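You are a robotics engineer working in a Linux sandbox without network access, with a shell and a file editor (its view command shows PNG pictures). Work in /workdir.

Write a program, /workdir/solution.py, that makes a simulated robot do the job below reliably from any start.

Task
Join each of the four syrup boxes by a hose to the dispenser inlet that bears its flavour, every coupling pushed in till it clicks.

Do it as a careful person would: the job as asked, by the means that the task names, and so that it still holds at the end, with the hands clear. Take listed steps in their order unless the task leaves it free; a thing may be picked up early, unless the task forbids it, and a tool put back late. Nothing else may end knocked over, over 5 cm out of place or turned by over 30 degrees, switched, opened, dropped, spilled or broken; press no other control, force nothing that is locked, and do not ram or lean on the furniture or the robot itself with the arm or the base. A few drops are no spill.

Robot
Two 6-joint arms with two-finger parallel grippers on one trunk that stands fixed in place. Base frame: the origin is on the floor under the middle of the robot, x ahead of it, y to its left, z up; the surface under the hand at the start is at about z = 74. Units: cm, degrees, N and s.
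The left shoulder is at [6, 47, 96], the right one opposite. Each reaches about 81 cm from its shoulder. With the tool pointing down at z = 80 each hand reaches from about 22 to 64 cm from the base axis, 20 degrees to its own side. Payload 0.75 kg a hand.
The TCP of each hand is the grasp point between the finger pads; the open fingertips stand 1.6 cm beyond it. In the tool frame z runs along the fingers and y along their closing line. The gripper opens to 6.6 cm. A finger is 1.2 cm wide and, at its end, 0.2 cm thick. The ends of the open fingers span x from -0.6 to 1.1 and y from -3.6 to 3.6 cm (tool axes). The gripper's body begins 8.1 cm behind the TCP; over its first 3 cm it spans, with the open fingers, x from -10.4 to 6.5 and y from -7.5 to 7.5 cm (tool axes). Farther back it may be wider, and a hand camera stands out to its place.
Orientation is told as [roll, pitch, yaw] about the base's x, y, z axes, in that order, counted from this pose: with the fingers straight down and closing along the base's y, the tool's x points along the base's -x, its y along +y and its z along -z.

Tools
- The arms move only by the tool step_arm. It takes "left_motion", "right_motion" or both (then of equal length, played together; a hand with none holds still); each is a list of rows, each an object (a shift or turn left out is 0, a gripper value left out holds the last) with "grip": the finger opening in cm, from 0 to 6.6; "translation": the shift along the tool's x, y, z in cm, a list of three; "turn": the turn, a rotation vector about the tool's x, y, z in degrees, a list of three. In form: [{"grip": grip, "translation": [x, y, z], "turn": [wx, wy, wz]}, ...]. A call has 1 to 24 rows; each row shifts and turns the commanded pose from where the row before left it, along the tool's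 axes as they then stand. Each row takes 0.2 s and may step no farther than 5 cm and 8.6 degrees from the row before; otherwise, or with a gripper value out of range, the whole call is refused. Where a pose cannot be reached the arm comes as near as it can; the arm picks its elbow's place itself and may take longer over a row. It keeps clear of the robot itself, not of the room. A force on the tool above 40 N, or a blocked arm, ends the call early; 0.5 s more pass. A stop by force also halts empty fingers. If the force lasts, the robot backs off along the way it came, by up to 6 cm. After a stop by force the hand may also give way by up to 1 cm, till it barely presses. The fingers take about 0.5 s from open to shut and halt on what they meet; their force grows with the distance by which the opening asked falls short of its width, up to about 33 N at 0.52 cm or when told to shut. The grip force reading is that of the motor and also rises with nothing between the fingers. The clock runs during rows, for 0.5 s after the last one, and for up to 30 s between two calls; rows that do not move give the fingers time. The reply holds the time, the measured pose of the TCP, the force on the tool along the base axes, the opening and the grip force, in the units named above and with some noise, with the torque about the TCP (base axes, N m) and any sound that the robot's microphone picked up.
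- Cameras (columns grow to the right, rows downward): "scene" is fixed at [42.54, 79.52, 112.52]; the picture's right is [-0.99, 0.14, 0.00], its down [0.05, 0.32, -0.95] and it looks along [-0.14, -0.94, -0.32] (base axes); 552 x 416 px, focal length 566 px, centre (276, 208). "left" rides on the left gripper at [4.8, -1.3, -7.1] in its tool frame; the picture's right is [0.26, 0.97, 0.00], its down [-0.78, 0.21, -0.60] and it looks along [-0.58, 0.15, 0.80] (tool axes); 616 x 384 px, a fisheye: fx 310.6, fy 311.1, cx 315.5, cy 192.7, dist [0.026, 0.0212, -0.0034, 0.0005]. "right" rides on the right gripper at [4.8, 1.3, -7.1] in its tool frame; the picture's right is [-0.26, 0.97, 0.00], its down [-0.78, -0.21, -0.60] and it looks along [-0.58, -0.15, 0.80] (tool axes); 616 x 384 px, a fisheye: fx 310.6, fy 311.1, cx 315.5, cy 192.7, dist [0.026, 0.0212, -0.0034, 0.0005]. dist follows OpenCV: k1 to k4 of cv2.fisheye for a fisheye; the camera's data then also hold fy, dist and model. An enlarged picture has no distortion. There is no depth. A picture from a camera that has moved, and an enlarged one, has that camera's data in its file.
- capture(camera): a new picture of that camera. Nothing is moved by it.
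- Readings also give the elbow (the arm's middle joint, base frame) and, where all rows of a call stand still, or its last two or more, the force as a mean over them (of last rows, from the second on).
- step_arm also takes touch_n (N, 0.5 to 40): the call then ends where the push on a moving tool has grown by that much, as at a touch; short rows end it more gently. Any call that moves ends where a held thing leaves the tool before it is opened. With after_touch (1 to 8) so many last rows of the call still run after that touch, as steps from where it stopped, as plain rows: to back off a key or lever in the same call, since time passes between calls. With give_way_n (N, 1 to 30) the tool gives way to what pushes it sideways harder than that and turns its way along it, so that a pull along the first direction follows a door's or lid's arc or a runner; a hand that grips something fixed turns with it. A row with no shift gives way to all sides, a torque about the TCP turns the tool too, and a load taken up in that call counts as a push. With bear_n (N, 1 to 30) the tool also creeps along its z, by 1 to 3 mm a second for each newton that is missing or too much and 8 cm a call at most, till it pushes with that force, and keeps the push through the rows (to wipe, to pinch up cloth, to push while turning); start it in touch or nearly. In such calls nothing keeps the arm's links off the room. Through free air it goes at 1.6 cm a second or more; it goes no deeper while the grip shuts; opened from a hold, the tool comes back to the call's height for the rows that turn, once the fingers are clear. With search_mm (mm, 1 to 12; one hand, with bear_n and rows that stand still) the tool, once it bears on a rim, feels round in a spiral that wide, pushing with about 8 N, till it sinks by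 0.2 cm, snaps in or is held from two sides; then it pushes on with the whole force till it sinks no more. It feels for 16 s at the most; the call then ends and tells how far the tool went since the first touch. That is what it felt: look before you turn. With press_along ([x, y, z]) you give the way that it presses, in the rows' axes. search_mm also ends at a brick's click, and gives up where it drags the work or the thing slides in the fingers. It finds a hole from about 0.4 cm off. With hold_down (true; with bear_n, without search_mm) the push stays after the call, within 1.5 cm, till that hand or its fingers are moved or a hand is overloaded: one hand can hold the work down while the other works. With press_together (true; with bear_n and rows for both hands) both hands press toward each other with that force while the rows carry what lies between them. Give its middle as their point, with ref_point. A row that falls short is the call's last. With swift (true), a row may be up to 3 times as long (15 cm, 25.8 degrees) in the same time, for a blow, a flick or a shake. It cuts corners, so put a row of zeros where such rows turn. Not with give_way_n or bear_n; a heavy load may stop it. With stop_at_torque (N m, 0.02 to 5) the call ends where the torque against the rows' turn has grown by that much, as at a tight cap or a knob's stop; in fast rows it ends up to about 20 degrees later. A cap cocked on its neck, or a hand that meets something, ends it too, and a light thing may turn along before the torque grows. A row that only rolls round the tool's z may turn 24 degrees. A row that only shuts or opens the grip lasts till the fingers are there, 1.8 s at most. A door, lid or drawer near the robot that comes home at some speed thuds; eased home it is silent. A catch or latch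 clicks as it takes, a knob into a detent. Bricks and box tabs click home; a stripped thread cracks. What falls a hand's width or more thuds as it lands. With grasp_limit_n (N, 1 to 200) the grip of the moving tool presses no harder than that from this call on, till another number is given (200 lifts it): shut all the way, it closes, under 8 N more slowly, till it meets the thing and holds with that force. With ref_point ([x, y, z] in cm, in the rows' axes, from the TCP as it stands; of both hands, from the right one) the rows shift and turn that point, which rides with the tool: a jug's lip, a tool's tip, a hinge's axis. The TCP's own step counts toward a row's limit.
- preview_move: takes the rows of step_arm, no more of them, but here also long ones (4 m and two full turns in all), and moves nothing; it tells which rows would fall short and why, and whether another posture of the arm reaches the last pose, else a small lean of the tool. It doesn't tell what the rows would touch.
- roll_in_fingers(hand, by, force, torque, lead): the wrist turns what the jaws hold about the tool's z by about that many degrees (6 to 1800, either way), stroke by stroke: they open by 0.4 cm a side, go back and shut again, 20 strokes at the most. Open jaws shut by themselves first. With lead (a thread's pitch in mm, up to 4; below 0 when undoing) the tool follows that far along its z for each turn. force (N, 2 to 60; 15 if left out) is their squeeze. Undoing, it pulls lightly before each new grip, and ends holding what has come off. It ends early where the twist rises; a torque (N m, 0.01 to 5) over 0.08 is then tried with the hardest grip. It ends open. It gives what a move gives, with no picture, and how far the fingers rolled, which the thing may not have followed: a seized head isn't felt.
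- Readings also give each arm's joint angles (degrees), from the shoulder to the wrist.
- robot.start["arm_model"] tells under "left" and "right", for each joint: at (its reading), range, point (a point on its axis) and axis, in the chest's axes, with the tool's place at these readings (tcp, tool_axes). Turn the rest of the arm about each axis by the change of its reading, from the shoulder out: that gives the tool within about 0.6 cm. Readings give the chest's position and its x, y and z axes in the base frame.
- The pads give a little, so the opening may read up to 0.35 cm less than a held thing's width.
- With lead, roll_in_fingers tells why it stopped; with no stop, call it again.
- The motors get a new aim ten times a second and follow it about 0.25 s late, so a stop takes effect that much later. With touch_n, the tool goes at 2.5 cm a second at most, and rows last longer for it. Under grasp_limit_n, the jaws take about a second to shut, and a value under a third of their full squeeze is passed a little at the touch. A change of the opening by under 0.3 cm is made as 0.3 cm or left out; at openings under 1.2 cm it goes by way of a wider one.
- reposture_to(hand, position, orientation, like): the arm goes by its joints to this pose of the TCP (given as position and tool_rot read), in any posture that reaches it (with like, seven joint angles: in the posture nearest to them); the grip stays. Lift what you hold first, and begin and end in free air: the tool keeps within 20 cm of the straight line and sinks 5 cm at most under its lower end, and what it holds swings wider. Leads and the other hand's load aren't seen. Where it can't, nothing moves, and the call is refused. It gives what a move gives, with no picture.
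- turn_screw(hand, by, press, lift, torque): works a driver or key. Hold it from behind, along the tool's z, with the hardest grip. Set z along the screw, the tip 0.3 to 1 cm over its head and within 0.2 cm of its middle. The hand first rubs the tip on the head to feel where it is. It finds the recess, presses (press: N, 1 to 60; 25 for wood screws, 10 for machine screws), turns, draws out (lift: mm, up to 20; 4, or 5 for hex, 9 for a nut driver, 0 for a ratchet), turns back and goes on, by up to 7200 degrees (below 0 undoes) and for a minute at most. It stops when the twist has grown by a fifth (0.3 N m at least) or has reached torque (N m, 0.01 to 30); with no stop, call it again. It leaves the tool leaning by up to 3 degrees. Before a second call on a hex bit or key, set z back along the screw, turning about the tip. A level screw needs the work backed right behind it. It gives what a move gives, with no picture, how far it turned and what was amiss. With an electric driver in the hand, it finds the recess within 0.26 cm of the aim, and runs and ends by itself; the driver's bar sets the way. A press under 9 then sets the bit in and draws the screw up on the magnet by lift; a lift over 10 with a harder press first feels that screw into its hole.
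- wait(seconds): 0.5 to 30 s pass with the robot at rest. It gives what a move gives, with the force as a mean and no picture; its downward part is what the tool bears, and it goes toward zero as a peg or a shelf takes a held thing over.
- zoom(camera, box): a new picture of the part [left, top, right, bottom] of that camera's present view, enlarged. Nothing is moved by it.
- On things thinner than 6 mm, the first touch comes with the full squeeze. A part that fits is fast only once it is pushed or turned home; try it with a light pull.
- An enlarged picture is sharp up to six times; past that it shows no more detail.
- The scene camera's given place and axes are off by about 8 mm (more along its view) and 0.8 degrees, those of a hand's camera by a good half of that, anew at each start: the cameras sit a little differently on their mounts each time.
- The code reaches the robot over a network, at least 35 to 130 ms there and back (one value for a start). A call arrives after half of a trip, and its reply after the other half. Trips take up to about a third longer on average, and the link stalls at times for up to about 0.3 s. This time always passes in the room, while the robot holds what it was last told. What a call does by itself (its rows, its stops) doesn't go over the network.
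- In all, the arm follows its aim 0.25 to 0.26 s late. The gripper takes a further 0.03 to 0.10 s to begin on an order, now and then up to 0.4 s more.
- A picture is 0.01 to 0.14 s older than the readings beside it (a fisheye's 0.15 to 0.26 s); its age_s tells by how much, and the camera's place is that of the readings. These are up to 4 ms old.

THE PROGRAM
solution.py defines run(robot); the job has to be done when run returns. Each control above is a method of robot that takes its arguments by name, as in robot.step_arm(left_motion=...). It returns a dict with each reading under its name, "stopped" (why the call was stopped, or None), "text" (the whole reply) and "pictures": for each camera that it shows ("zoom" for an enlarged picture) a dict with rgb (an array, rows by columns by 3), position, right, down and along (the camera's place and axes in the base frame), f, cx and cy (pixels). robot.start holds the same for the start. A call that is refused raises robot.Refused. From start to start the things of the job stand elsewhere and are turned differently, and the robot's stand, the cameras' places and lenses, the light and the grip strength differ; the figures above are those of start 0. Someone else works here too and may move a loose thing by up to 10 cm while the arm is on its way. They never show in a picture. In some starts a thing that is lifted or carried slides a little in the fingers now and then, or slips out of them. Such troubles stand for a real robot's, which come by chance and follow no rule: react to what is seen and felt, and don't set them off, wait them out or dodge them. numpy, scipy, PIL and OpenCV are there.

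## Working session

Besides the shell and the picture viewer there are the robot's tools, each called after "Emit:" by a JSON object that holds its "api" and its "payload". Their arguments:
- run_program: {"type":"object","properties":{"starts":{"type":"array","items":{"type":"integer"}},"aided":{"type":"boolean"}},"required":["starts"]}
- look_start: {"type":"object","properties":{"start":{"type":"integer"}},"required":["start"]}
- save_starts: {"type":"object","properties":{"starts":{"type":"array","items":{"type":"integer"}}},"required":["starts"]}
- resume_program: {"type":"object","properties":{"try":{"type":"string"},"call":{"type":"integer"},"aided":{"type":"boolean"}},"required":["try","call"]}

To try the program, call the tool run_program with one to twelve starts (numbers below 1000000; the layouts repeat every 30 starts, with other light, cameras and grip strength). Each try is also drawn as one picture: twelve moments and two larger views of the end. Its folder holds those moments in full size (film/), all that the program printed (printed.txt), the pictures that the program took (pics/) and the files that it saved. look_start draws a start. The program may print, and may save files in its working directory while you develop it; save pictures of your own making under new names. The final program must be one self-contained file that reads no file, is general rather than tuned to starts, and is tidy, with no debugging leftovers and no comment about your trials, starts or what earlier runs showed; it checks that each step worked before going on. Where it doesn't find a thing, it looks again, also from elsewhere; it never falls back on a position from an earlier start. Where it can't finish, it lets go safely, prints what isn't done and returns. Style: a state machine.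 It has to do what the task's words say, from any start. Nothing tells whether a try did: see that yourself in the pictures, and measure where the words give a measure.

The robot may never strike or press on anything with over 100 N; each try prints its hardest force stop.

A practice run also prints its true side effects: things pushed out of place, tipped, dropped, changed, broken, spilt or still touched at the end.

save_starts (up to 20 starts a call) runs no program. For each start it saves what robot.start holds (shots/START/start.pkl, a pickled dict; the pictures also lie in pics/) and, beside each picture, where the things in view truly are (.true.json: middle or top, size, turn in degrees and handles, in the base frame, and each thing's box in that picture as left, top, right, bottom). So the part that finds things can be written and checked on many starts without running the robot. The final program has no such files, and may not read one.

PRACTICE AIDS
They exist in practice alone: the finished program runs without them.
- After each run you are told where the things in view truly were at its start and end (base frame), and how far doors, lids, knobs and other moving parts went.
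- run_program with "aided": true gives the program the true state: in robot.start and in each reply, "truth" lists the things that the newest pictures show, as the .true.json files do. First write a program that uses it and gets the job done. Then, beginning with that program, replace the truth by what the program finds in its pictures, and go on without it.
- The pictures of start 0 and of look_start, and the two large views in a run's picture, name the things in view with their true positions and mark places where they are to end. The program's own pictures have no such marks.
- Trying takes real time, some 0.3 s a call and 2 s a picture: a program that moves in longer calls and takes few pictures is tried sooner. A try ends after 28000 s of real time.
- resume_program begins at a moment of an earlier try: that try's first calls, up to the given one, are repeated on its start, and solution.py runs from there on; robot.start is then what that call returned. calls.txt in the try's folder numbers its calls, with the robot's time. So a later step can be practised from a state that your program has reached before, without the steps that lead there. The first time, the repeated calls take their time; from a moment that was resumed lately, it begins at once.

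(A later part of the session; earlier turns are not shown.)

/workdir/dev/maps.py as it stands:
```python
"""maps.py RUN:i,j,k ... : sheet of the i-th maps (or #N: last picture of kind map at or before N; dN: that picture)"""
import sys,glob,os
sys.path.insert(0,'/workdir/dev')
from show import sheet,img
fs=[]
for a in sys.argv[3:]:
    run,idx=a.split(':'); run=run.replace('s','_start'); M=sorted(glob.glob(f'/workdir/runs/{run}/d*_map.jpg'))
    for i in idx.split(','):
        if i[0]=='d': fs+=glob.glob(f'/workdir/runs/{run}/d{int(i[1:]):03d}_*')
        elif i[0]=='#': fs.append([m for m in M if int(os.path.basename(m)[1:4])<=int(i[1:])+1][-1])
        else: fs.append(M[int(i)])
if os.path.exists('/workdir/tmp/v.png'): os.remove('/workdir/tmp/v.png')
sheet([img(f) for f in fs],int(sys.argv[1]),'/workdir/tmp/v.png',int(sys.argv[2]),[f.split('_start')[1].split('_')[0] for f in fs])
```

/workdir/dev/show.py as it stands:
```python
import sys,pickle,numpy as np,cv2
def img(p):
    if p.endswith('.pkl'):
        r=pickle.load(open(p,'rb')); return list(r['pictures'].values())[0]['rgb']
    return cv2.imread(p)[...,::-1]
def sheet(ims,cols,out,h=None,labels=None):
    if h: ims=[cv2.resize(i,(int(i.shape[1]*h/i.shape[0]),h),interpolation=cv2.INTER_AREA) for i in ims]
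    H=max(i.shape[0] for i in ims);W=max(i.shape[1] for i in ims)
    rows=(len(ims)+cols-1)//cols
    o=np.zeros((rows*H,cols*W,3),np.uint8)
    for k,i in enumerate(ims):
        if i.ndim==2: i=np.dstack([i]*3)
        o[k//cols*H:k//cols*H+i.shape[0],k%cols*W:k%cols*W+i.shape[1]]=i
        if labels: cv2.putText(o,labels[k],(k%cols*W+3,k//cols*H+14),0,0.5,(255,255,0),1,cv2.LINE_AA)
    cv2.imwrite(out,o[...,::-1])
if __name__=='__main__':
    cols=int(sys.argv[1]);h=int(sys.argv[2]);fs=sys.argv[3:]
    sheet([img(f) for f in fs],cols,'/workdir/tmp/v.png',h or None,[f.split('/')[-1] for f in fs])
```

```bash
cd /workdir; python3 dev/sum.py 029 | cut -c1-260 | head -120; cat dev/sum.py; cat dev/off.py
```

```text
== 029_start0
 | lb m4 L OK | li m38 L shift | li m49 R OK | gb m4 L OK(17,14) | gi m13 L shift !!go_to_coupling coupling not where it was #82 | gi m12 L shift p2.2 | gi m41 L shift | gi m36 L shift | gi m38 L shift | gi m36 R p2.9 OK | pb m4 R OK | pi m38 R OK | mb m4 R OK
== 029_start1
 | lb m4 L OK | li m43 L shift | li m39 R OK | gb m4 L OK | gi m22 R OK | pb m4 R OK | pi m23 R OK | mb m11 R p3.9 OK | mi m9 R !!go_to_coupling coupling not where it was #160 | mi m5 R p3.9 WRONG#161 !!go_to_coupling coupling not where it was #164 | mi m3 R p
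== 029_start10
 | lb m4 L OK !!li m19 choose no coupling can grasped #21 !!li m20 choose no coupling can grasped #22 !!li m12 choose no coupling can grasped #23 !!li m19 choose no coupling can grasped #24 !!li m17 choose no coupling can grasped #25 !!li m22 choose no couplin
== 029_start11
 | pb m4 R OK | pi m41 R OK | mb m3 R OK | mi m3 R shift !!put_down stopped in row 4 (right hand): arm  #74 | mi m35 R shift | mi m38 R shift | mi m33 L OK | lb m4 L !!insert coupling does not click #157 | lb m4 L OK | li m39 L OK | gb m4 L OK | gi m22 L p3.9 
== 029_start2
 | lb m0 L OK | li m21 L LOW !!go_to_coupling coupling not where it was #27 | li m21 L p2.9 LOW !!go_to_coupling coupling not where it was #31 | li m21 L p3.9 LOW !!go_to_coupling coupling not where it was #35 | li m23 L LOW !!go_to_coupling coupling not where
== 029_start3
 | lb m4 L OK | li m8 L shift | li m44 R !!pick finger has come down on something #33 | li m34 L p2.9 OK | gb m10 L p3.9 OK !!gi m5 choose no coupling can grasped #75 !!gi m9 choose no coupling can grasped #76 !!gi m5 choose no coupling can grasped #77 | gi m8
== 029_start4
 | pb m4 R OK | pi m13 R OK | mb m5 R OK | mi m4 L OK | lb m4 L OK !!m1 choose it not clear which coupling ends hose #114 | li m6 L OK | gb m13 L WRONG#139 !!go_to_coupling coupling not where it was #142 | gb m9 L shift p6.6 !!pick stopped in row 3 (left hand)
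== 029_start5
 | pb m4 R OK | pi m36 R OK | mb m4 R OK | mi m14 R shift | mi m30 L OK | lb m3 L !!pick stopped in row 7 (left hand): held thin #91 | lb m4 L p3.9 OK | li m28 L OK | gb m4 L OK | gi m0 L p3.9 !!go_to_coupling coupling not where it was #157 | gi m0 L shift p6.
== 029_start6
 | lb m4 L OK | li m36 L p2.9 OK | gb m3 L OK | gi m22 L shift | gi m38 R p2.9 OK | pb m4 R OK !!m1 choose it not clear which coupling ends hose #114 | pi m0 R shift ? !!pick stopped in row 3 (right hand): force on #119 | pi m5 R p3.9 !!insert coupling does no
== 029_start7
 | lb m4 L OK | li m36 L !!go_to_coupling coupling not where it was #26 | li m37 L p2.9 OK | gb m4 L OK | gi m22 L shift | gi m39 L OK | pb m4 R !!insert coupling does not click #173 | pb m3 R OK | pi m37 R OK | mb m4 R OK | mi m17 R shift | mi m20 L OK || PAI
== 029_start8
 | lb m5 L OK | li m41 L OK | gb m4 L OK | gi m20 L shift | gi m37 L shift | gi m43 R OK | pb m4 R OK | pi m39 R OK | mb m3 R WRONG#143 !!go_to_coupling coupling not where it was #146 | mb m2 R OK | mi m19 R p3.9 !!insert stopped in row 2 (right hand): arm wa 
== 029_start9
 | pb m1 R OK | pi m10 R OK | mb m14 R OK | mi m15 R shift | mi m28 L p2.9 OK | lb m4 L OK | li m10 L OK | gb m5 L OK | gi m23 L OK || PAIRS ['grb gri', 'leb lei', 'mib mii', 'peb pei'] #176
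"""sum.py RUNPREFIX : one line a round"""
import sys,glob,re
for d in sorted(glob.glob(f'/workdir/runs/{sys.argv[1]}*')):
    print('==',d.split('/')[-1]); row=''; tgt=''; n=0; f=''
    for l in open(d+'/log.txt'):
        l=l.rstrip(); k=l.split('#')[-1]
        if l.startswith('  ends'):
            c=[float(x) for x in re.findall(r'(-?[\d.]+)@',l)]; tgt='m%.0f '%(c[1]-c[0]) if len(c)>1 else 'm- '
        if l.startswith('  target'): tgt=''.join(w[0] for w in re.findall(r"'(\w+)'",l)[:2])+' '+tgt
        if l.startswith('  plan'):
            g=re.search(r'place=([\d.]+), tilt=(\d+), roll=(-?\d+), opening=([\d.]+), backward=(\w)',l).groups()
            row+=f" | {tgt}{l.split()[2][0].upper()}"+('' if 'carry' in l else ' shift')+(' ?' if 'doubtful' in l else '')+('' if g[0]=='3.3' and g[4]=='F' else f' p{g[0]}'+'b'*(g[4]=='T')); tgt=''; n=0
        if l.startswith('  judge'): row+=' WRONG#'+k if 'WRONG' in l else ''; row+=' LOW' if 'LOW' in l else ''
        if l.startswith('PAIRS') or l.startswith('EMPTY'): row+=' || '+l
        if l.startswith('   str'): n+=1; f=l.split()[1]
        if l.startswith('PLUGGED'): row+=' OK'+('' if n<13 else f'({n},{f})')
        if l.startswith('SETBACK'): row+=' !!'+tgt+' '.join(w for w in l.split()[1:-1] if w not in('the','is','a','to','be'))[:44]+' #'+k; tgt=''
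    print(row)
import glob,json,os,sys,pickle,types,time
exec(''.join(open(f).read() for f in sorted(glob.glob('/workdir/dev/parts/*.py'))))
_d=open('/workdir/dev/dbg.py').read()
exec(_d.split('_locate, _refine')[0]); exec('def truth_marks'+_d.split('def truth_marks')[1].split('_truths = []')[0])
note=lambda *a: print(*[fmt(x) for x in a])
def keep(what,*a):
    if what=='ends': _kept['ends']=a[1]
sys.path.insert(0,'/workdir/dev')
from show import sheet
def load(f):
    d=json.load(open(f.replace('.png','.json'))); d['rgb']=cv2.imread(f)[...,::-1].copy(); return Picture(d)
def views_of(f, h):
    out=[]
    for v in pickle.load(open(f,'rb'))[h]:
        p=Picture(v['data']); pose=Pose(*v['pose']); p.eye-=pose.axes@v['error']; p.leave_out(Fingers(v['opening']),pose); out.append(p)
    return out
def survey_of(f):
    d=pickle.load(open(f,'rb')); P=[]
    for st in d['pictures']:
        p=Picture.__new__(Picture); p.__dict__.update(st); p.rgb=cv2.imdecode(st['rgb'],1); p.clear=np.unpackbits(st['clear'])[:p.rgb[...,0].size].reshape(p.rgb.shape[:2]).astype(bool)
        p.log=np.log(cv2.GaussianBlur(p.rgb.astype('f4'), (0, 0), 0.8) + 15); P.append(p)
    known={k:Line(*v) for k,v in d['known'].items()} or find_sockets(socket_map(P))
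    s=Survey(d['side'],P,d.get('correction',np.eye(3)),known,[k for k in d['plugged'] if k in known]); s.d=d; return s
def arms_of(start):
    r=types.SimpleNamespace(start=pickle.load(open(f'/workdir/shots/{start%30}/start.pkl','rb')))
    return {1:Arm(r,'left'),-1:Arm(r,'right')}
def picture_of(st):
    p=Picture.__new__(Picture); p.__dict__.update(st); p.rgb=cv2.imdecode(st['rgb'],1); p.clear=np.unpackbits(st['clear'])[:p.rgb[...,0].size].reshape(p.rgb.shape[:2]).astype(bool)
    p.log=np.log(cv2.GaussianBlur(p.rgb.astype('f4'), (0, 0), 0.8) + 15); return p
```

```bash
cd /workdir; python3 dev/maps.py 3 520 029s2:0,1,d25,d26,d27,d31; grep -n "" runs/029_start2/log.txt | sed -n 1,200p | grep -v "stroke\|straight" | cut -c1-220 | sed -n 30,90p; ls runs/029_start2 | head -70
```

```text
30:  held L([-2.54 -0.02  2.59] [ 0.91  0.01 -0.42]) 0.84 #12
31:  socket L([50.77 29.55 77.9 ] [ 1.   -0.05 -0.01]) 0.95 tip -2.38 0.10 [ 0.22 -0.27] #13
32:  held L([-2.55 -0.04  2.63] [ 0.91  0.01 -0.42]) 0.80 #14
33:  socket L([50.79 29.56 77.91] [ 1.   -0.05 -0.01]) 0.92 tip -1.81 0.25 [-0.78  0.03] #15
34:  held L([-2.53 -0.04  2.64] [ 0.91  0.01 -0.42]) 0.90 #16
35:  socket L([50.75 29.56 77.85] [ 1.   -0.05 -0.01]) 0.92 tip -1.05 0.14 [0.1  0.12] #17
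36:  held L([-2.51 -0.03  2.61] [ 0.91  0.01 -0.42]) 0.85 #18
37:  socket L([50.72 29.58 77.86] [ 1.   -0.05 -0.01]) 0.88 tip -0.49 0.17 [ 0.44 -0.4 ] #19
38:  held L([-2.52 -0.03  2.63] [ 0.91  0.01 -0.42]) 0.86 #20
39:  socket L([50.72 29.59 77.86] [ 1.   -0.05 -0.01]) 0.90 tip -0.30 0.04 [-0.05 -0.02] #21
44:  held L([-2.52 -0.05  2.65] [ 0.91  0.01 -0.42]) 0.70 #22
45:  socket L([50.77 29.57 77.8 ] [ 1.   -0.05 -0.01]) 0.91 tip 0.72 0.08 [-0.5   0.37] #23
50:PLUGGED ('lemon', 'box') #23
51:[102] release #23
52:[105] look #23
53:  survey s024 #24
54:[116] choose #24
55:  ends 18.7@[38.52 13.93] 39.7@[22.37 29.26] 40.8@[23.15 49.38] #24
56:  target ('lemon', 'inlet') {('left', 25): np.float64(2.1), ('left', 35): np.float64(1.1), ('right', 25): np.float64(0.6), ('right', 35): np.float64(0.2)} #24
57:  plan 23.12 left L([40.64 11.81 74.9 ] [-0.71  0.71  0.  ]) Grasp(place=3.3, tilt=35, roll=-18, opening=3.4, backward=False) carry  #24
58:  judge true 0.4 LOW #24
59:[116] go_to_coupling #25
60:  above 0 0 [0.4 0.6 0. ] 0.99 #25
61:  lying [-1.76 -0.69  1.18] [-0.69  0.72  0.01] 0.40 #27
62:SETBACK go_to_coupling the coupling is not where it was #27
63:[128] release #27
64:[133] look #27
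65:  survey s028 #28
66:[144] choose #28
67:  ends 20.7@[38.07 14.  ] 42.1@[22.5 53.5] #28
68:  target ('lemon', 'inlet') {('left', 25): np.float64(1.8), ('left', 35): np.float64(0.9), ('right', 25): np.float64(0.7), ('right', 35): np.float64(0.2)} #28
69:  plan 28.19 left L([40.19 11.88 74.9 ] [-0.71  0.71  0.  ]) Grasp(place=2.9, tilt=35, roll=-18, opening=3.4, backward=False) carry  #28
70:  judge true 0.8 LOW #28
71:[144] go_to_coupling #29
72:  above 0 0 [1.  0.6 0. ] 0.99 #29
73:  lying [-2.04 -0.68  0.98] [-0.65  0.75  0.11] 0.47 #31
74:SETBACK go_to_coupling the coupling is not where it was #31
75:[154] release #31
76:[159] look #31
77:  survey s032 #32
78:[171] choose #32
79:  ends 19.5@[39.07 13.74] 40.6@[22.5  24.81] 41.5@[23.5 43.8] #32
80:  target ('lemon', 'inlet') {('left', 25): np.float64(2.3), ('left', 35): np.float64(1.3), ('right', 25): np.float64(0.8), ('right', 35): np.float64(0.2)} #32
81:  plan 29.64 left L([41.19 11.62 74.9 ] [-0.71  0.71  0.  ]) Grasp(place=3.9, tilt=35, roll=-18, opening=3.4, backward=False) carry  #32
82:  judge true 0.3 LOW #32
83:[171] go_to_coupling #33
84:  above 0 0 [-0.   0.8  0. ] 0.99 #33
85:  lying [-2.04 -0.56  1.25] [-0.69  0.72  0.  ] 0.46 #35
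86:SETBACK go_to_coupling the coupling is not where it was #35
87:[182] release #35
88:[187] look #35
89:  survey s036 #36
90:[198] choose #36
91:  ends 20.5@[38.32 13.7 ] 43.1@[20.2  33.46] 43.5@[21.75 33.36] 43.5@[20.53 15.11] #36
92:  target ('lemon', 'inlet') {('left', 25): np.float64(1.8), ('left', 35): np.float64(0.9), ('right', 25): np.float64(0.5), ('right', 35): np.float64(0.2)} #36
93:  plan 34.75 left L([40.44 11.58 74.9 ] [-0.71  0.71  0.  ]) Grasp(place=3.3, tilt=35, roll=-18, opening=3.4, backward=False) carry  #36
94:  judge true 0.5 LOW #36
95:[198] go_to_coupling #37
96:  above 0 0 [0.8 0.8 0. ] 0.99 #37
97:  lying [-2.05 -0.5   1.23] [-0.69  0.72  0.01] 0.45 #39
98:SETBACK go_to_coupling the coupling is not where it was #39
calls.txt
d001_loc_C.jpg
d002_loc_C.jpg
d004_map.jpg
d005_above.jpg
d006_loc_C.jpg
d007_loc_C.jpg
d008_loc_S.jpg
d009_ref_C.jpg
d010_loc_C.jpg
d011_loc_S.jpg
d012_ref_C.jpg
d013_ref_S.jpg
d014_ref_C.jpg
d015_ref_S.jpg
d016_ref_C.jpg
d017_ref_S.jpg
d018_ref_C.jpg
d019_ref_S.jpg
d020_ref_C.jpg
d021_ref_S.jpg
d022_ref_C.jpg
d023_ref_S.jpg
d025_map.jpg
d026_above.jpg
d027_loc_C.jpg
d029_map.jpg
d030_above.jpg
d031_loc_C.jpg
d033_map.jpg
d034_above.jpg
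d035_loc_C.jpg
d037_map.jpg
d038_above.jpg
d039_loc_C.jpg
d041_map.jpg
d042_above.jpg
d043_loc_C.jpg
d045_map.jpg
d046_above.jpg
d047_loc_C.jpg
d049_map.jpg
d050_above.jpg
d051_loc_C.jpg
d052_loc_C.jpg
d054_map.jpg
d055_above.jpg
d056_loc_C.jpg
d057_loc_C.jpg
d058_loc_S.jpg
d059_ref_C.jpg
d060_loc_C.jpg
d061_loc_S.jpg
d062_ref_C.jpg
d063_ref_S.jpg
d064_ref_C.jpg
d065_ref_S.jpg
d066_ref_C.jpg
d067_ref_S.jpg
d068_ref_C.jpg
d069_ref_S.jpg
d070_ref_C.jpg
d071_ref_S.jpg
d073_map.jpg
d074_above.jpg
d075_loc_C.jpg
d077_map.jpg
d078_above.jpg
d079_loc_C.jpg
d081_map.jpg
```

View /workdir/tmp/v.png

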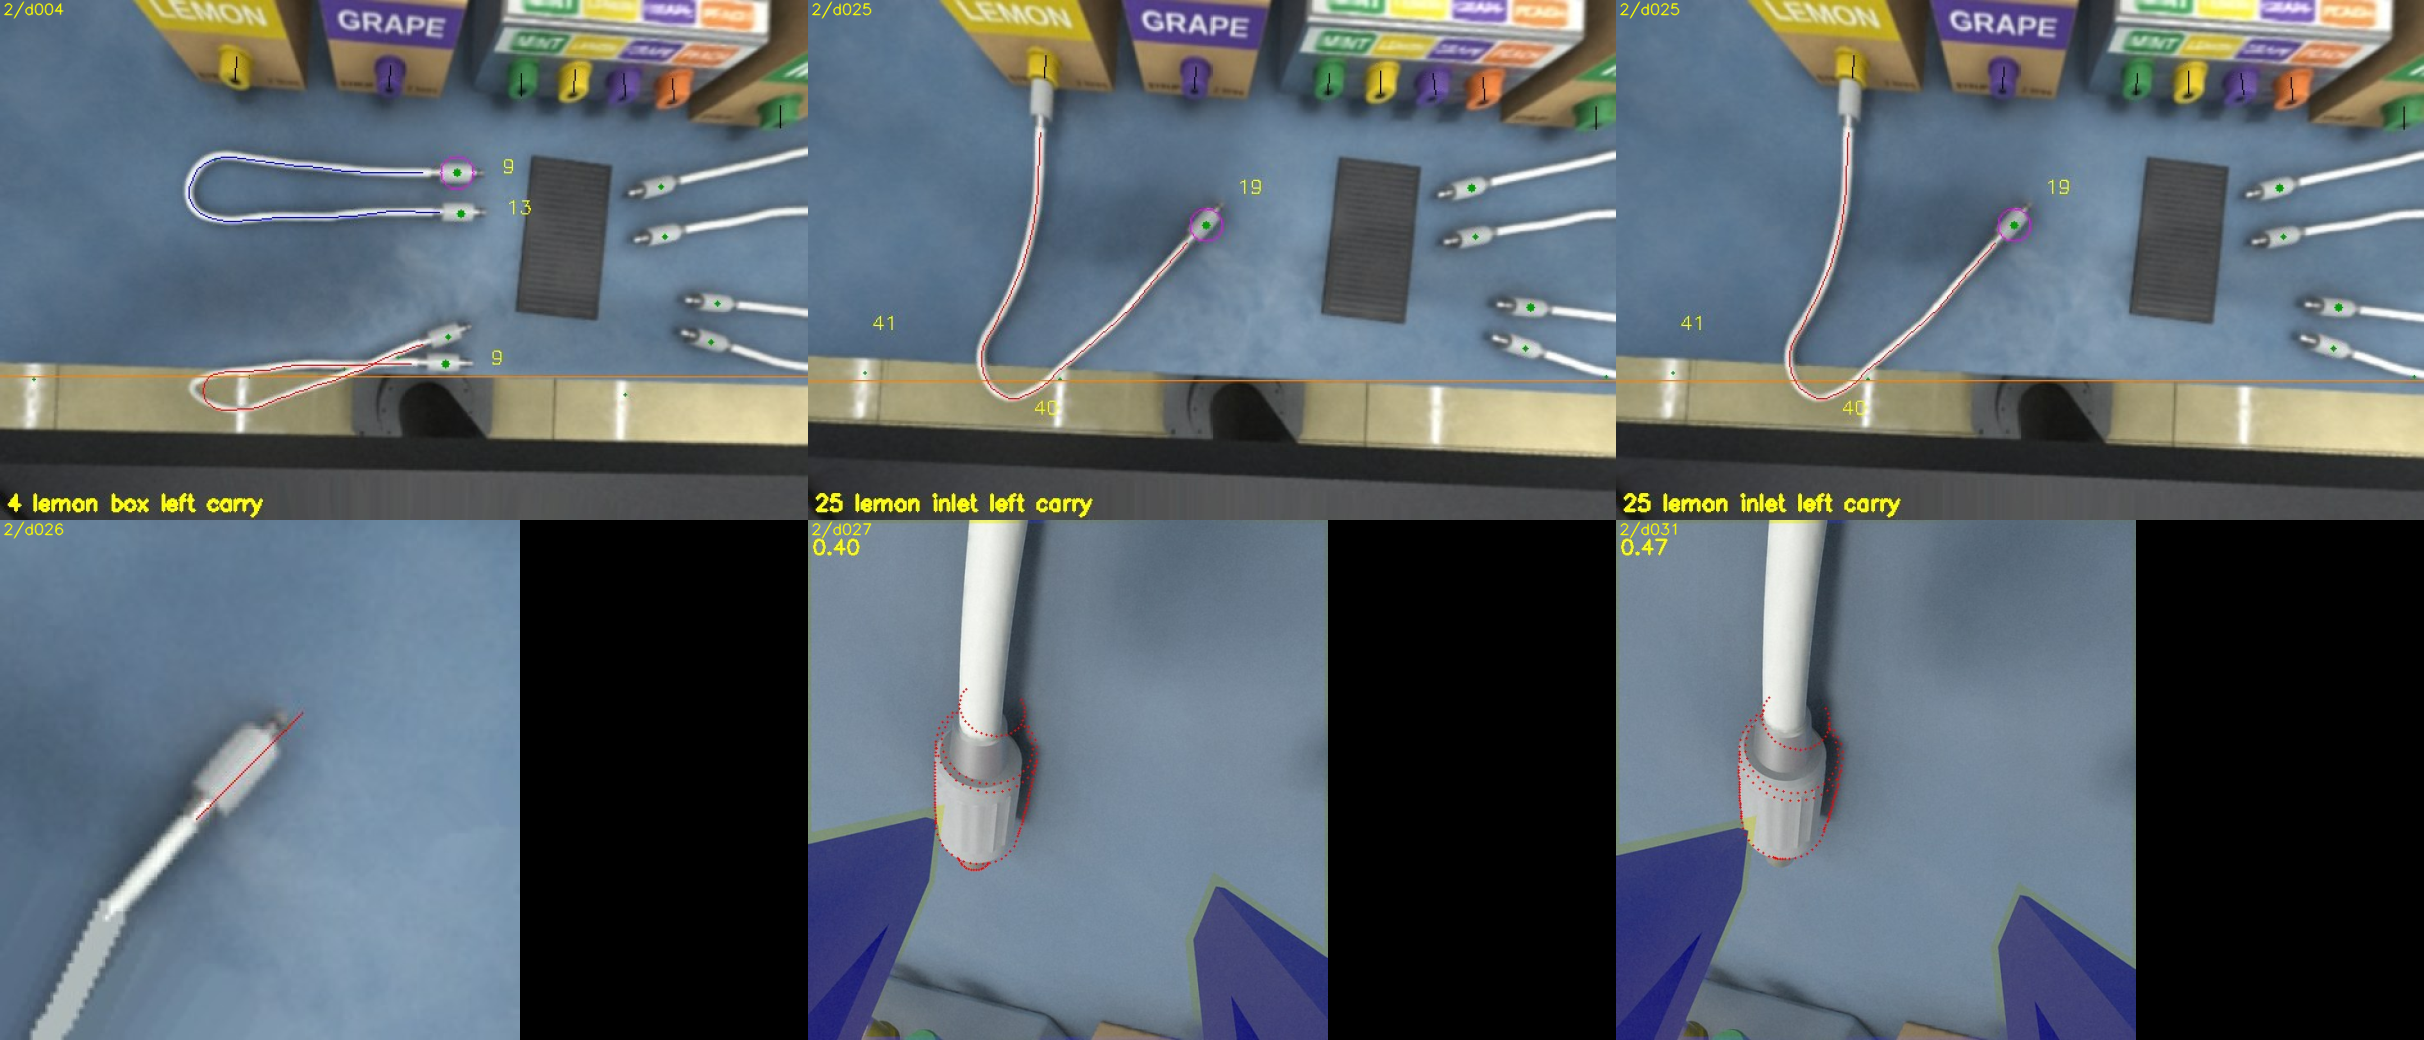

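```bash
cd /workdir; python3 dev/sum.py 029 | sed -n '3,4p;7,8p;15,22p' | cut -c1-700; grep -v "stroke\|straight\|held\|socket L" runs/029_start1/log.txt | cut -c1-200 | awk -F'#' '$NF>=135 && $NF<=170'; python3 dev/maps.py 4 400 029s1:#135,#157,d159,d160,#161,d163,d164,#185
```

```text
== 029_start1
 | lb m4 L OK | li m43 L shift | li m39 R OK | gb m4 L OK | gi m22 R OK | pb m4 R OK | pi m23 R OK | mb m11 R p3.9 OK | mi m9 R !!go_to_coupling coupling not where it was #160 | mi m5 R p3.9 WRONG#161 !!go_to_coupling coupling not where it was #164 | mi m3 R p2.9 !!go_to_coupling coupling not where it was #168 | mi m1 R WRONG#169 !!go_to_coupling coupling not where it was #172 | mi m2 R WRONG#173 !!go_to_coupling coupling not where it was #176 | mi m0 R WRONG#177 !!go_to_coupling coupling not where it was #180 | mi m0 R WRONG#181 !!go_to_coupling coupling not where it was #184 | mi m0 R shift p6.6 WRONG#185 !!go_to_coupling coupling not where it was #188 || PAIRS ['grb gri', 'leb lei', 'lo m
== 029_start11
 | pb m4 R OK | pi m41 R OK | mb m3 R OK | mi m3 R shift !!put_down stopped in row 4 (right hand): arm  #74 | mi m35 R shift | mi m38 R shift | mi m33 L OK | lb m4 L !!insert coupling does not click #157 | lb m4 L OK | li m39 L OK | gb m4 L OK | gi m22 L p3.9 OK || PAIRS ['grb gri', 'leb lei', 'mib mii', 'peb pei'] #247
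== 029_start5
 | pb m4 R OK | pi m36 R OK | mb m4 R OK | mi m14 R shift | mi m30 L OK | lb m3 L !!pick stopped in row 7 (left hand): held thin #91 | lb m4 L p3.9 OK | li m28 L OK | gb m4 L OK | gi m0 L p3.9 !!go_to_coupling coupling not where it was #157 | gi m0 L shift p6.6 WRONG#158 !!go_to_coupling coupling not where it was #161 | gi m0 L WRONG#162 !!go_to_coupling coupling not where it was #165 | gi m0 L WRONG#166 !!go_to_coupling coupling not where it was #169 | gi m7 L OK || PAIRS ['grb gri', 'grb lei', 'mib mii', 'peb pei'] #198
== 029_start6
 | lb m4 L OK | li m36 L p2.9 OK | gb m3 L OK | gi m22 L shift | gi m38 R p2.9 OK | pb m4 R OK !!m1 choose it not clear which coupling ends hose #114 | pi m0 R shift ? !!pick stopped in row 3 (right hand): force on #119 | pi m5 R p3.9 !!insert coupling does not click #190 | pi m0 R shift ? p2.2 WRONG#191 | pi m8 R OK | mb m21 R p2.9 OK | mi m7 R !!insert socket lost from sight #252 | mi m35 L OK || PAIRS ['grb gri', 'leb lei', 'mib mii', 'peb pei'] #278
== 029_start7
 | lb m4 L OK | li m36 L !!go_to_coupling coupling not where it was #26 | li m37 L p2.9 OK | gb m4 L OK | gi m22 L shift | gi m39 L OK | pb m4 R !!insert coupling does not click #173 | pb m3 R OK | pi m37 R OK | mb m4 R OK | mi m17 R shift | mi m20 L OK || PAIRS ['grb gri', 'grb lei', 'gri peb', 'leb lei', 'mib mii', 'peb pei'] #269
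== 029_start8
 | lb m5 L OK | li m41 L OK | gb m4 L OK | gi m20 L shift | gi m37 L shift | gi m43 R OK | pb m4 R OK | pi m39 R OK | mb m3 R WRONG#143 !!go_to_coupling coupling not where it was #146 | mb m2 R OK | mi m19 R p3.9 !!insert stopped in row 2 (right hand): arm wa #195 | mi m18 L OK || PAIRS ['grb gri', 'leb lei', 'mib mii', 'peb pei'] #219
PLUGGED ('peach', 'inlet') #136
[547] release #136
[550] look #136
  survey s137 #137
[560] choose #137
  ends 9.7@[ 46.44 -24.23] 20.8@[ 46.3  -45.76] 31.7@[ 32.23 -39.02] 41.3@[ 35.95 -47.81] #137
  target ('mint', 'box') {('right', 25): np.float64(0.1), ('right', 35): np.float64(0.1)} #137
  plan 15.02 right L([ 47.59 -21.46  74.9 ] [-0.38 -0.92  0.  ]) Grasp(place=3.9, tilt=35, roll=-10, opening=3.4, backward=False) carry  #137
  judge true 0.5  #137
[560] go_to_coupling #138
  above 0 0 [0.4 1.8 0. ] 0.71 #138
  lying [ 0.67 -1.93  0.46] [-0.39 -0.92 -0.03] 0.88 #140
[573] pick #140
  lying [0.13 0.08 0.1 ] [-0.38 -0.92 -0.03] 0.85 #141
   down [ 0.3  -0.06  2.22] [-4.8 -2.7  2.7] #141
   down [ 0.1  -0.19  1.42] [-3.1 -2.5  3.5] #141
   down [-0.04 -0.14  0.52] [-4.  -2.2  3.4] #141
   down [-0.11 -0.16 -0.01] [-5.  -1.3  5. ] #141
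   down [-0.11 -0.16 -0.01] [-5.  -1.3  5. ] #141
  opening 1.64 #141
[584] carry #141
  fit L([ 50.   -30.35  77.96] [ 0.99 -0.11 -0.01]) 0.80 #142
  spot [-0.54 -0.21  0.  ] L([ 50.   -30.35  77.96] [ 0.99 -0.11 -0.01]) #142
  guess [-0.4  -0.38 -0.24] #144
  roll (np.float64(0.019290123456790126), np.float64(-2.5)) place 3.74 tilt 35.06 #144
[596] insert #144
  fit L([ 50.59 -30.87  78.22] [ 0.99 -0.11  0.  ]) 0.91 #145
PLUGGED ('mint', 'box') #156
[624] release #156
[627] look #156
  survey s157 #157
[637] choose #157
  ends 4.3@[ 40.09 -19.32] 12.9@[ 42.94 -44.67] 13.0@[ 45.22 -17.26] 14.8@[ 45.73 -45.88] #157
  target ('mint', 'inlet') {('left', 25): np.float64(3.1), ('left', 35): np.float64(2.5), ('right', 25): np.float64(0.8), ('right', 35): np.float64(0.2)} #157
  plan 8.10 right L([ 42.32 -17.32  74.9 ] [-0.74 -0.67 -0.  ]) Grasp(place=3.3, tilt=25, roll=-18, opening=3.4, backward=False) carry  #157
  judge true 0.5  #157
[637] go_to_coupling #158
  above 0 0 [0.2 0.6 0. ] 0.69 #158
  lying [-0.66 -0.02  2.09] [-0.68 -0.72  0.13] 0.37 #160
SETBACK go_to_coupling the coupling is not where it was #160
[645] release #160
[650] look #160
  survey s161 #161
[660] choose #161
  ends 8.6@[ 46.94 -15.56] 13.7@[ 45.05 -44.81] 14.4@[ 40.44 -19.9 ] 15.7@[ 42.55 -28.77] #161
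  target ('mint', 'inlet') {('left', 25): np.float64(3.2), ('left', 35): np.float64(2.5), ('right', 25): np.float64(1.8), ('right', 35): np.float64(0.9)} #161
  plan 16.08 right L([ 49.54 -14.06  74.9 ] [-0.87 -0.5   0.  ]) Grasp(place=3.9, tilt=25, roll=-10, opening=3.4, backward=False) carry  #161
  judge true 6.5 WRONG  #161
[660] go_to_coupling #162
  above 0 0 [-1.2 -1.   0. ] 0.86 #162
  lying [ 2.14 -1.1   0.71] [-0.91 -0.28 -0.31] 0.35 #164
SETBACK go_to_coupling the coupling is not where it was #164
[668] release #164
[673] look #164
  survey s165 #165
[683] choose #165
  ends 10.0@[ 40.56 -20.01] 13.1@[ 42.92 -45.29] 15.6@[ 46.69 -46.89] 16.2@[ 31.86 -25.16] #165
  target ('mint', 'inlet') {('left', 25): np.float64(3.2), ('left', 35): np.float64(2.5), ('right', 25): np.float64(0.6), ('right', 35): np.float64(0.1)} #165
  plan 16.86 right L([ 43.05 -18.33  74.9 ] [-0.83 -0.56 -0.  ]) Grasp(place=2.9, tilt=25, roll=-18, opening=3.4, backward=False) carry  #165
  judge true 0.7  #165
[683] go_to_coupling #166
  above 0 0 [-0.2  0.8  0. ] 0.70 #166
  lying [ 1.61 -1.41 -2.29] [-0.84 -0.54  0.03] 0.43 #168
SETBACK go_to_coupling the coupling is not where it was #168
[691] release #168
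[696] look #168
  survey s169 #169
[706] choose #169
  ends 11.4@[ 43.87 -17.17] 12.2@[ 42.44 -43.75] 15.4@[ 42.76 -29.14] 15.6@[ 47.75 -45.37] #169
  target ('mint', 'inlet') {('left', 25): np.float64(3.2), ('left', 35): np.float64(2.5), ('right', 25): np.float64(1.0), ('right', 35): np.float64(0.3)} #169
  plan 13.30 right L([ 46.34 -15.46  74.9 ] [-0.82 -0.57 -0.  ]) Grasp(place=3.3, tilt=25, roll=-10, opening=3.4, backward=False) carry  #169
  judge true 4.8 WRONG  #169
[706] go_to_coupling #170
  above 0 0 [-0.8 -0.2  0. ] 0.93 #170
```

View /workdir/tmp/v.png

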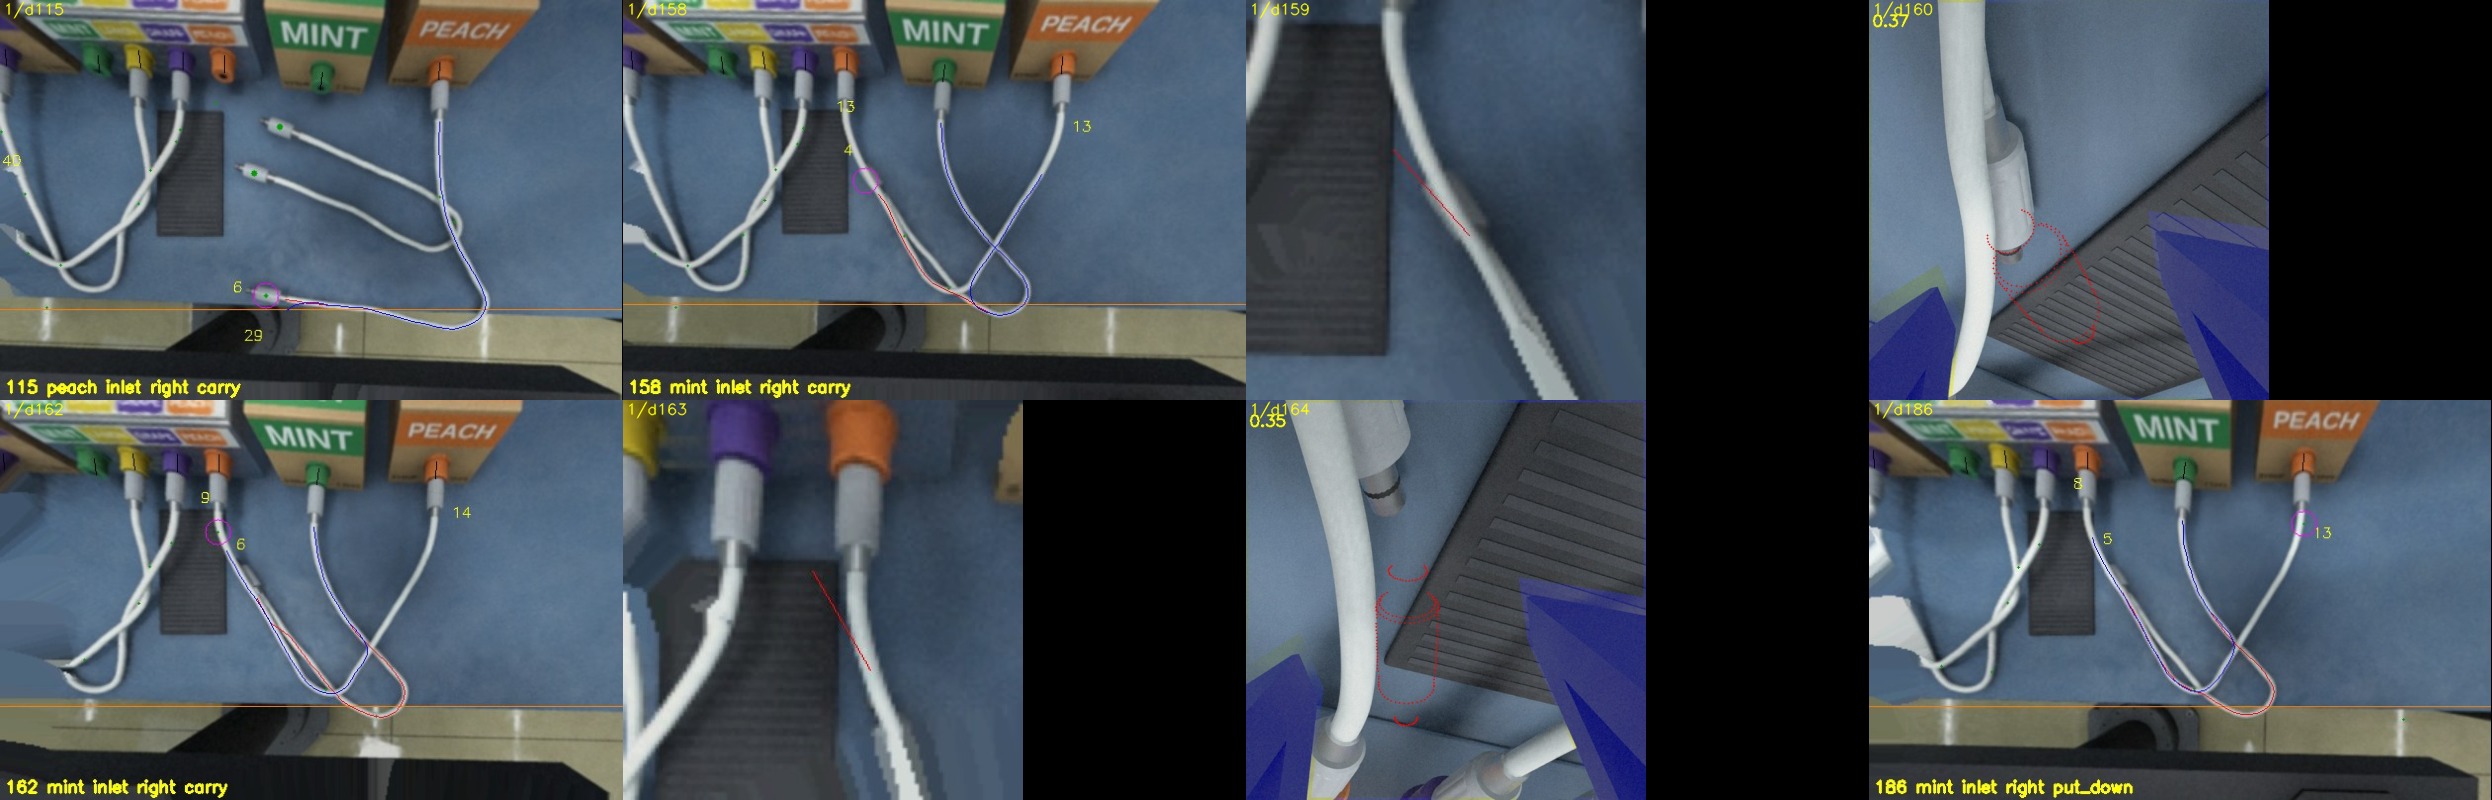

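```bash
cd /workdir; for s in 0 1 2 3 4 5 6 7 8 9 10 11; do echo "== $s"; grep -A0 "STOP" runs/029_start$s/log.txt | cut -c1-420; done; python3 dev/maps.py 4 400 029s5:#88,#154,#170,-2 029s11:#70,#75,#80,#110
```

```text
== 0
== 1
== 2
== 3
== 4
STOP left time: 611.8
== 5
STOP left time: 397.0
== 6
STOP right time: 508.6
== 7
== 8
STOP right time: 774.6
== 9
== 10
== 11
STOP right time: 321.7
```

View /workdir/tmp/v.png

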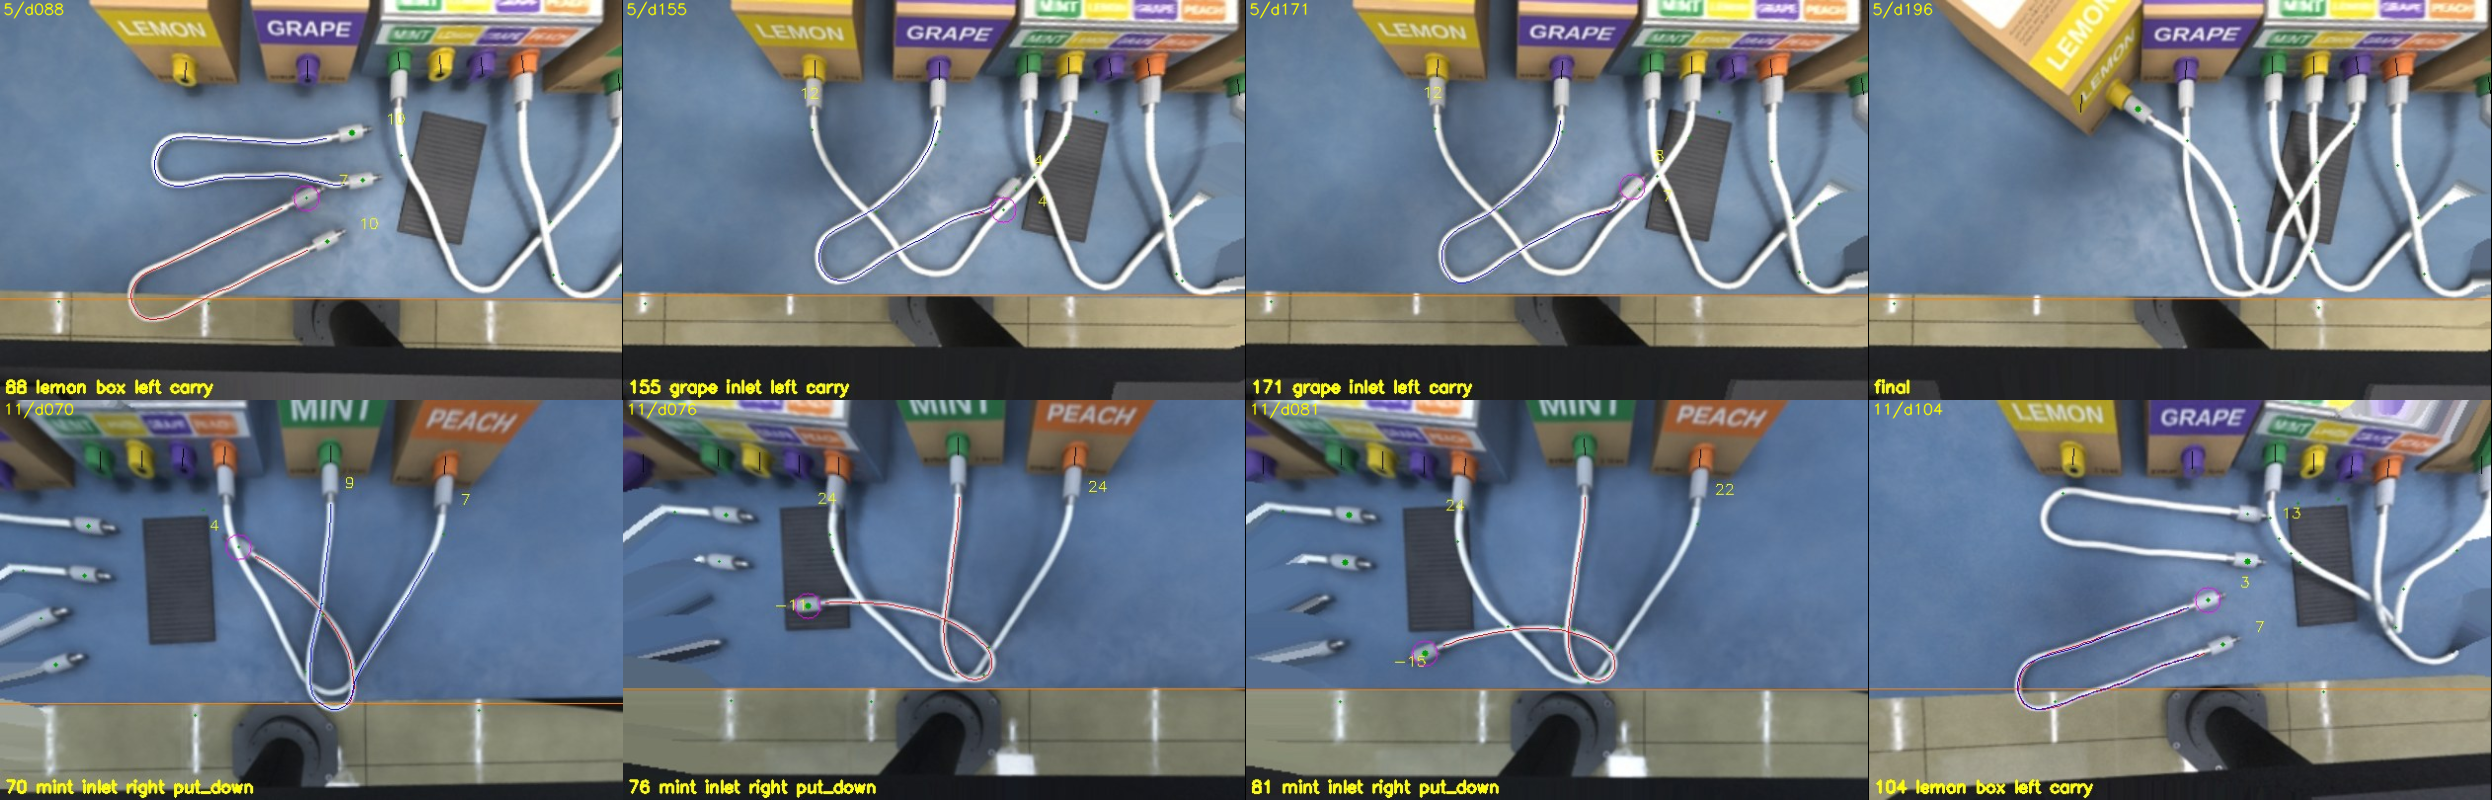

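```bash
cd /workdir; for s in 4 5 6 8 11; do echo "== $s"; grep -A22 "STOP" runs/029_start$s/log.txt | grep -i "stop\|_position\|force\|^\[" | cut -c1-260 | head -8; done; grep -v "stroke\|straight\|held\|socket L" runs/029_start5/log.txt | cut -c1-200 | awk -F'#' '$NF>=170 && $NF<=190'; python3 dev/maps.py 4 400 029s5:d172,d173,d174,d175,d176,d177,d178,d179; ls runs/029_start5/film runs/029_start5/pics | head -30; ls runs/029_start5/pics | wc -l; cat dev/at.py
```

```text
== 4
STOP left time: 611.8
left_position: [49.08, 31.84, 77.59]
left_force: [-3.6, 1.5, 4.1]
left_grasp_force: 0.0
right_position: [29.82, -42.14, 103.59]
right_force: [-0.4, 0.5, -1.1]
right_grasp_force: 0.0
stops so far: 1, the hardest at 41 N
== 5
STOP left time: 397.0
left_position: [35.32, 22.26, 87.62]
left_force: [-1.1, -0.5, -0.5]
left_grasp_force: 25.5
right_position: [29.79, -41.94, 103.8]
right_force: [-0.6, 0.3, 0.2]
right_grasp_force: 0.1
stopped in row 7 (left hand): the held thing left the tool; the commanded pose is now the measured one [35.32 22.26 87.62] [35.9  21.87 89.  ] #91
== 6
STOP right time: 508.6
left_position: [29.92, 42.08, 103.58]
left_force: [-0.9, -0.2, 0.7]
left_grasp_force: 0.0
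right_position: [42.6, -27.92, 77.34]
right_force: [0.4, 0.1, -0.1]
right_grasp_force: 0.1
stops so far: 1, the hardest at 40 N
== 8
STOP right time: 774.6
left_position: [29.85, 41.98, 103.56]
left_force: [-0.5, 0.5, 0.2]
left_grasp_force: 0.1
right_position: [46.6, 2.44, 79.3]
right_force: [2.9, 2.8, -0.6]
right_grasp_force: 32.8
stops so far: 1
== 11
STOP right time: 321.7
left_position: [29.82, 41.96, 103.87]
left_force: [-0.1, 0.7, -0.5]
left_grasp_force: 0.0
right_position: [40.43, 6.57, 76.49]
right_force: [2.3, 3.2, 0.1]
right_grasp_force: 33.1
stops so far: 1
  survey s170 #170
[742] choose #170
  ends 8.0@[37.79  8.69] 15.1@[34.94  9.2 ] 26.4@[39.05  5.4 ] 26.8@[37.38  7.91] #170
  target ('grape', 'inlet') {('left', 25): np.float64(2.9), ('left', 35): np.float64(1.8), ('right', 25): np.float64(1.9), ('right', 35): np.float64(1.2)} #170
  plan 19.27 left L([40.14  6.81 74.9 ] [-0.78  0.62 -0.  ]) Grasp(place=3.3, tilt=35, roll=10, opening=3.4, backward=False) carry  #170
  judge true 0.6  #170
[742] go_to_coupling #171
  above 0 0 [ 0.6 -0.   0. ] 0.93 #171
  lying [-0.98 -0.64 -0.1 ] [-0.71  0.7   0.01] 0.59 #173
[749] pick #173
  lying [ 0.07 -0.08  0.01] [-0.71  0.71  0.01] 0.62 #175
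   down [0.08 0.47 2.29] [-2.6  3.7  2.5] #175
   down [-0.19  0.33  1.51] [-1.2  0.3  3.3] #175
   down [-0.11  0.04  0.7 ] [-1.  -0.9  2.3] #175
   down [ 0.03 -0.03  0.07] [-1.3  0.5  2.8] #175
   down [ 0.03 -0.03  0.07] [-1.3  0.5  2.8] #175
  opening 1.66 #175
[762] carry #175
  fit L([51.07 -2.63 78.54] [ 0.98 -0.2  -0.04]) 0.24 #176
  spot [ 1.66 -0.2   0.  ] None #176
  fit L([51.19 -2.55 77.98] [ 1.   -0.03  0.01]) 0.41 #177
  spot [0.6  0.49 0.  ] None #177
  fit L([58.01 -5.47 79.74] [ 1.    0.03 -0.01]) 0.27 #178
  spot [ 7.87 -4.89  0.  ] None #178
  fit L([51.13 -2.5  77.91] [ 1.   -0.03  0.01]) 0.81 #179
  spot [ 0.83 -0.17  0.  ] L([51.13 -2.5  77.91] [ 1.   -0.03  0.01]) #179
  guess [ 0.52 -0.17 -0.29] #180
  roll (np.float64(1.3414498474326026), np.float64(-15.0)) place 3.44 tilt 34.70 #180
[780] insert #180
  fit L([51.54 -2.66 78.14] [ 1.   -0.03  0.01]) 0.89 #181
runs/029_start5/film:
00_0s.png
01_43s.png
02_70s.png
03_104s.png
04_138s.png
05_201s.png
06_251s.png
07_353s.png
08_450s.png
09_620s.png
10_727s.png
11_847s.png

runs/029_start5/pics:
000_left.json
000_left.png
000_right.json
000_right.png
000_scene.json
000_scene.png
004_left.json
004_left.png
005_left.json
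005_left.png
007_left.json
007_left.png
009_left.json
009_left.png
011_left.json
506
"""at.py RUN PATTERN [n] : sheet of the debug pictures saved just before log lines that match"""
import sys,re,glob,subprocess
run,pat=sys.argv[1:3]; n=int(sys.argv[3]) if len(sys.argv)>3 else 1; most=int(sys.argv[4]) if len(sys.argv)>4 else 8
files=[]; last=0
for l in open(f'/workdir/runs/{run}/log.txt'):
    m=re.search(r'#(\d+)$',l.strip())
    if m and re.search(pat,l):
        k=int(m.group(1)); files+=[f for i in range(k-n+1,k+1) for f in glob.glob(f'/workdir/runs/{run}/d{i:03d}_*')]
subprocess.run(['python3','/workdir/dev/show.py','4','400']+files[:most])
```

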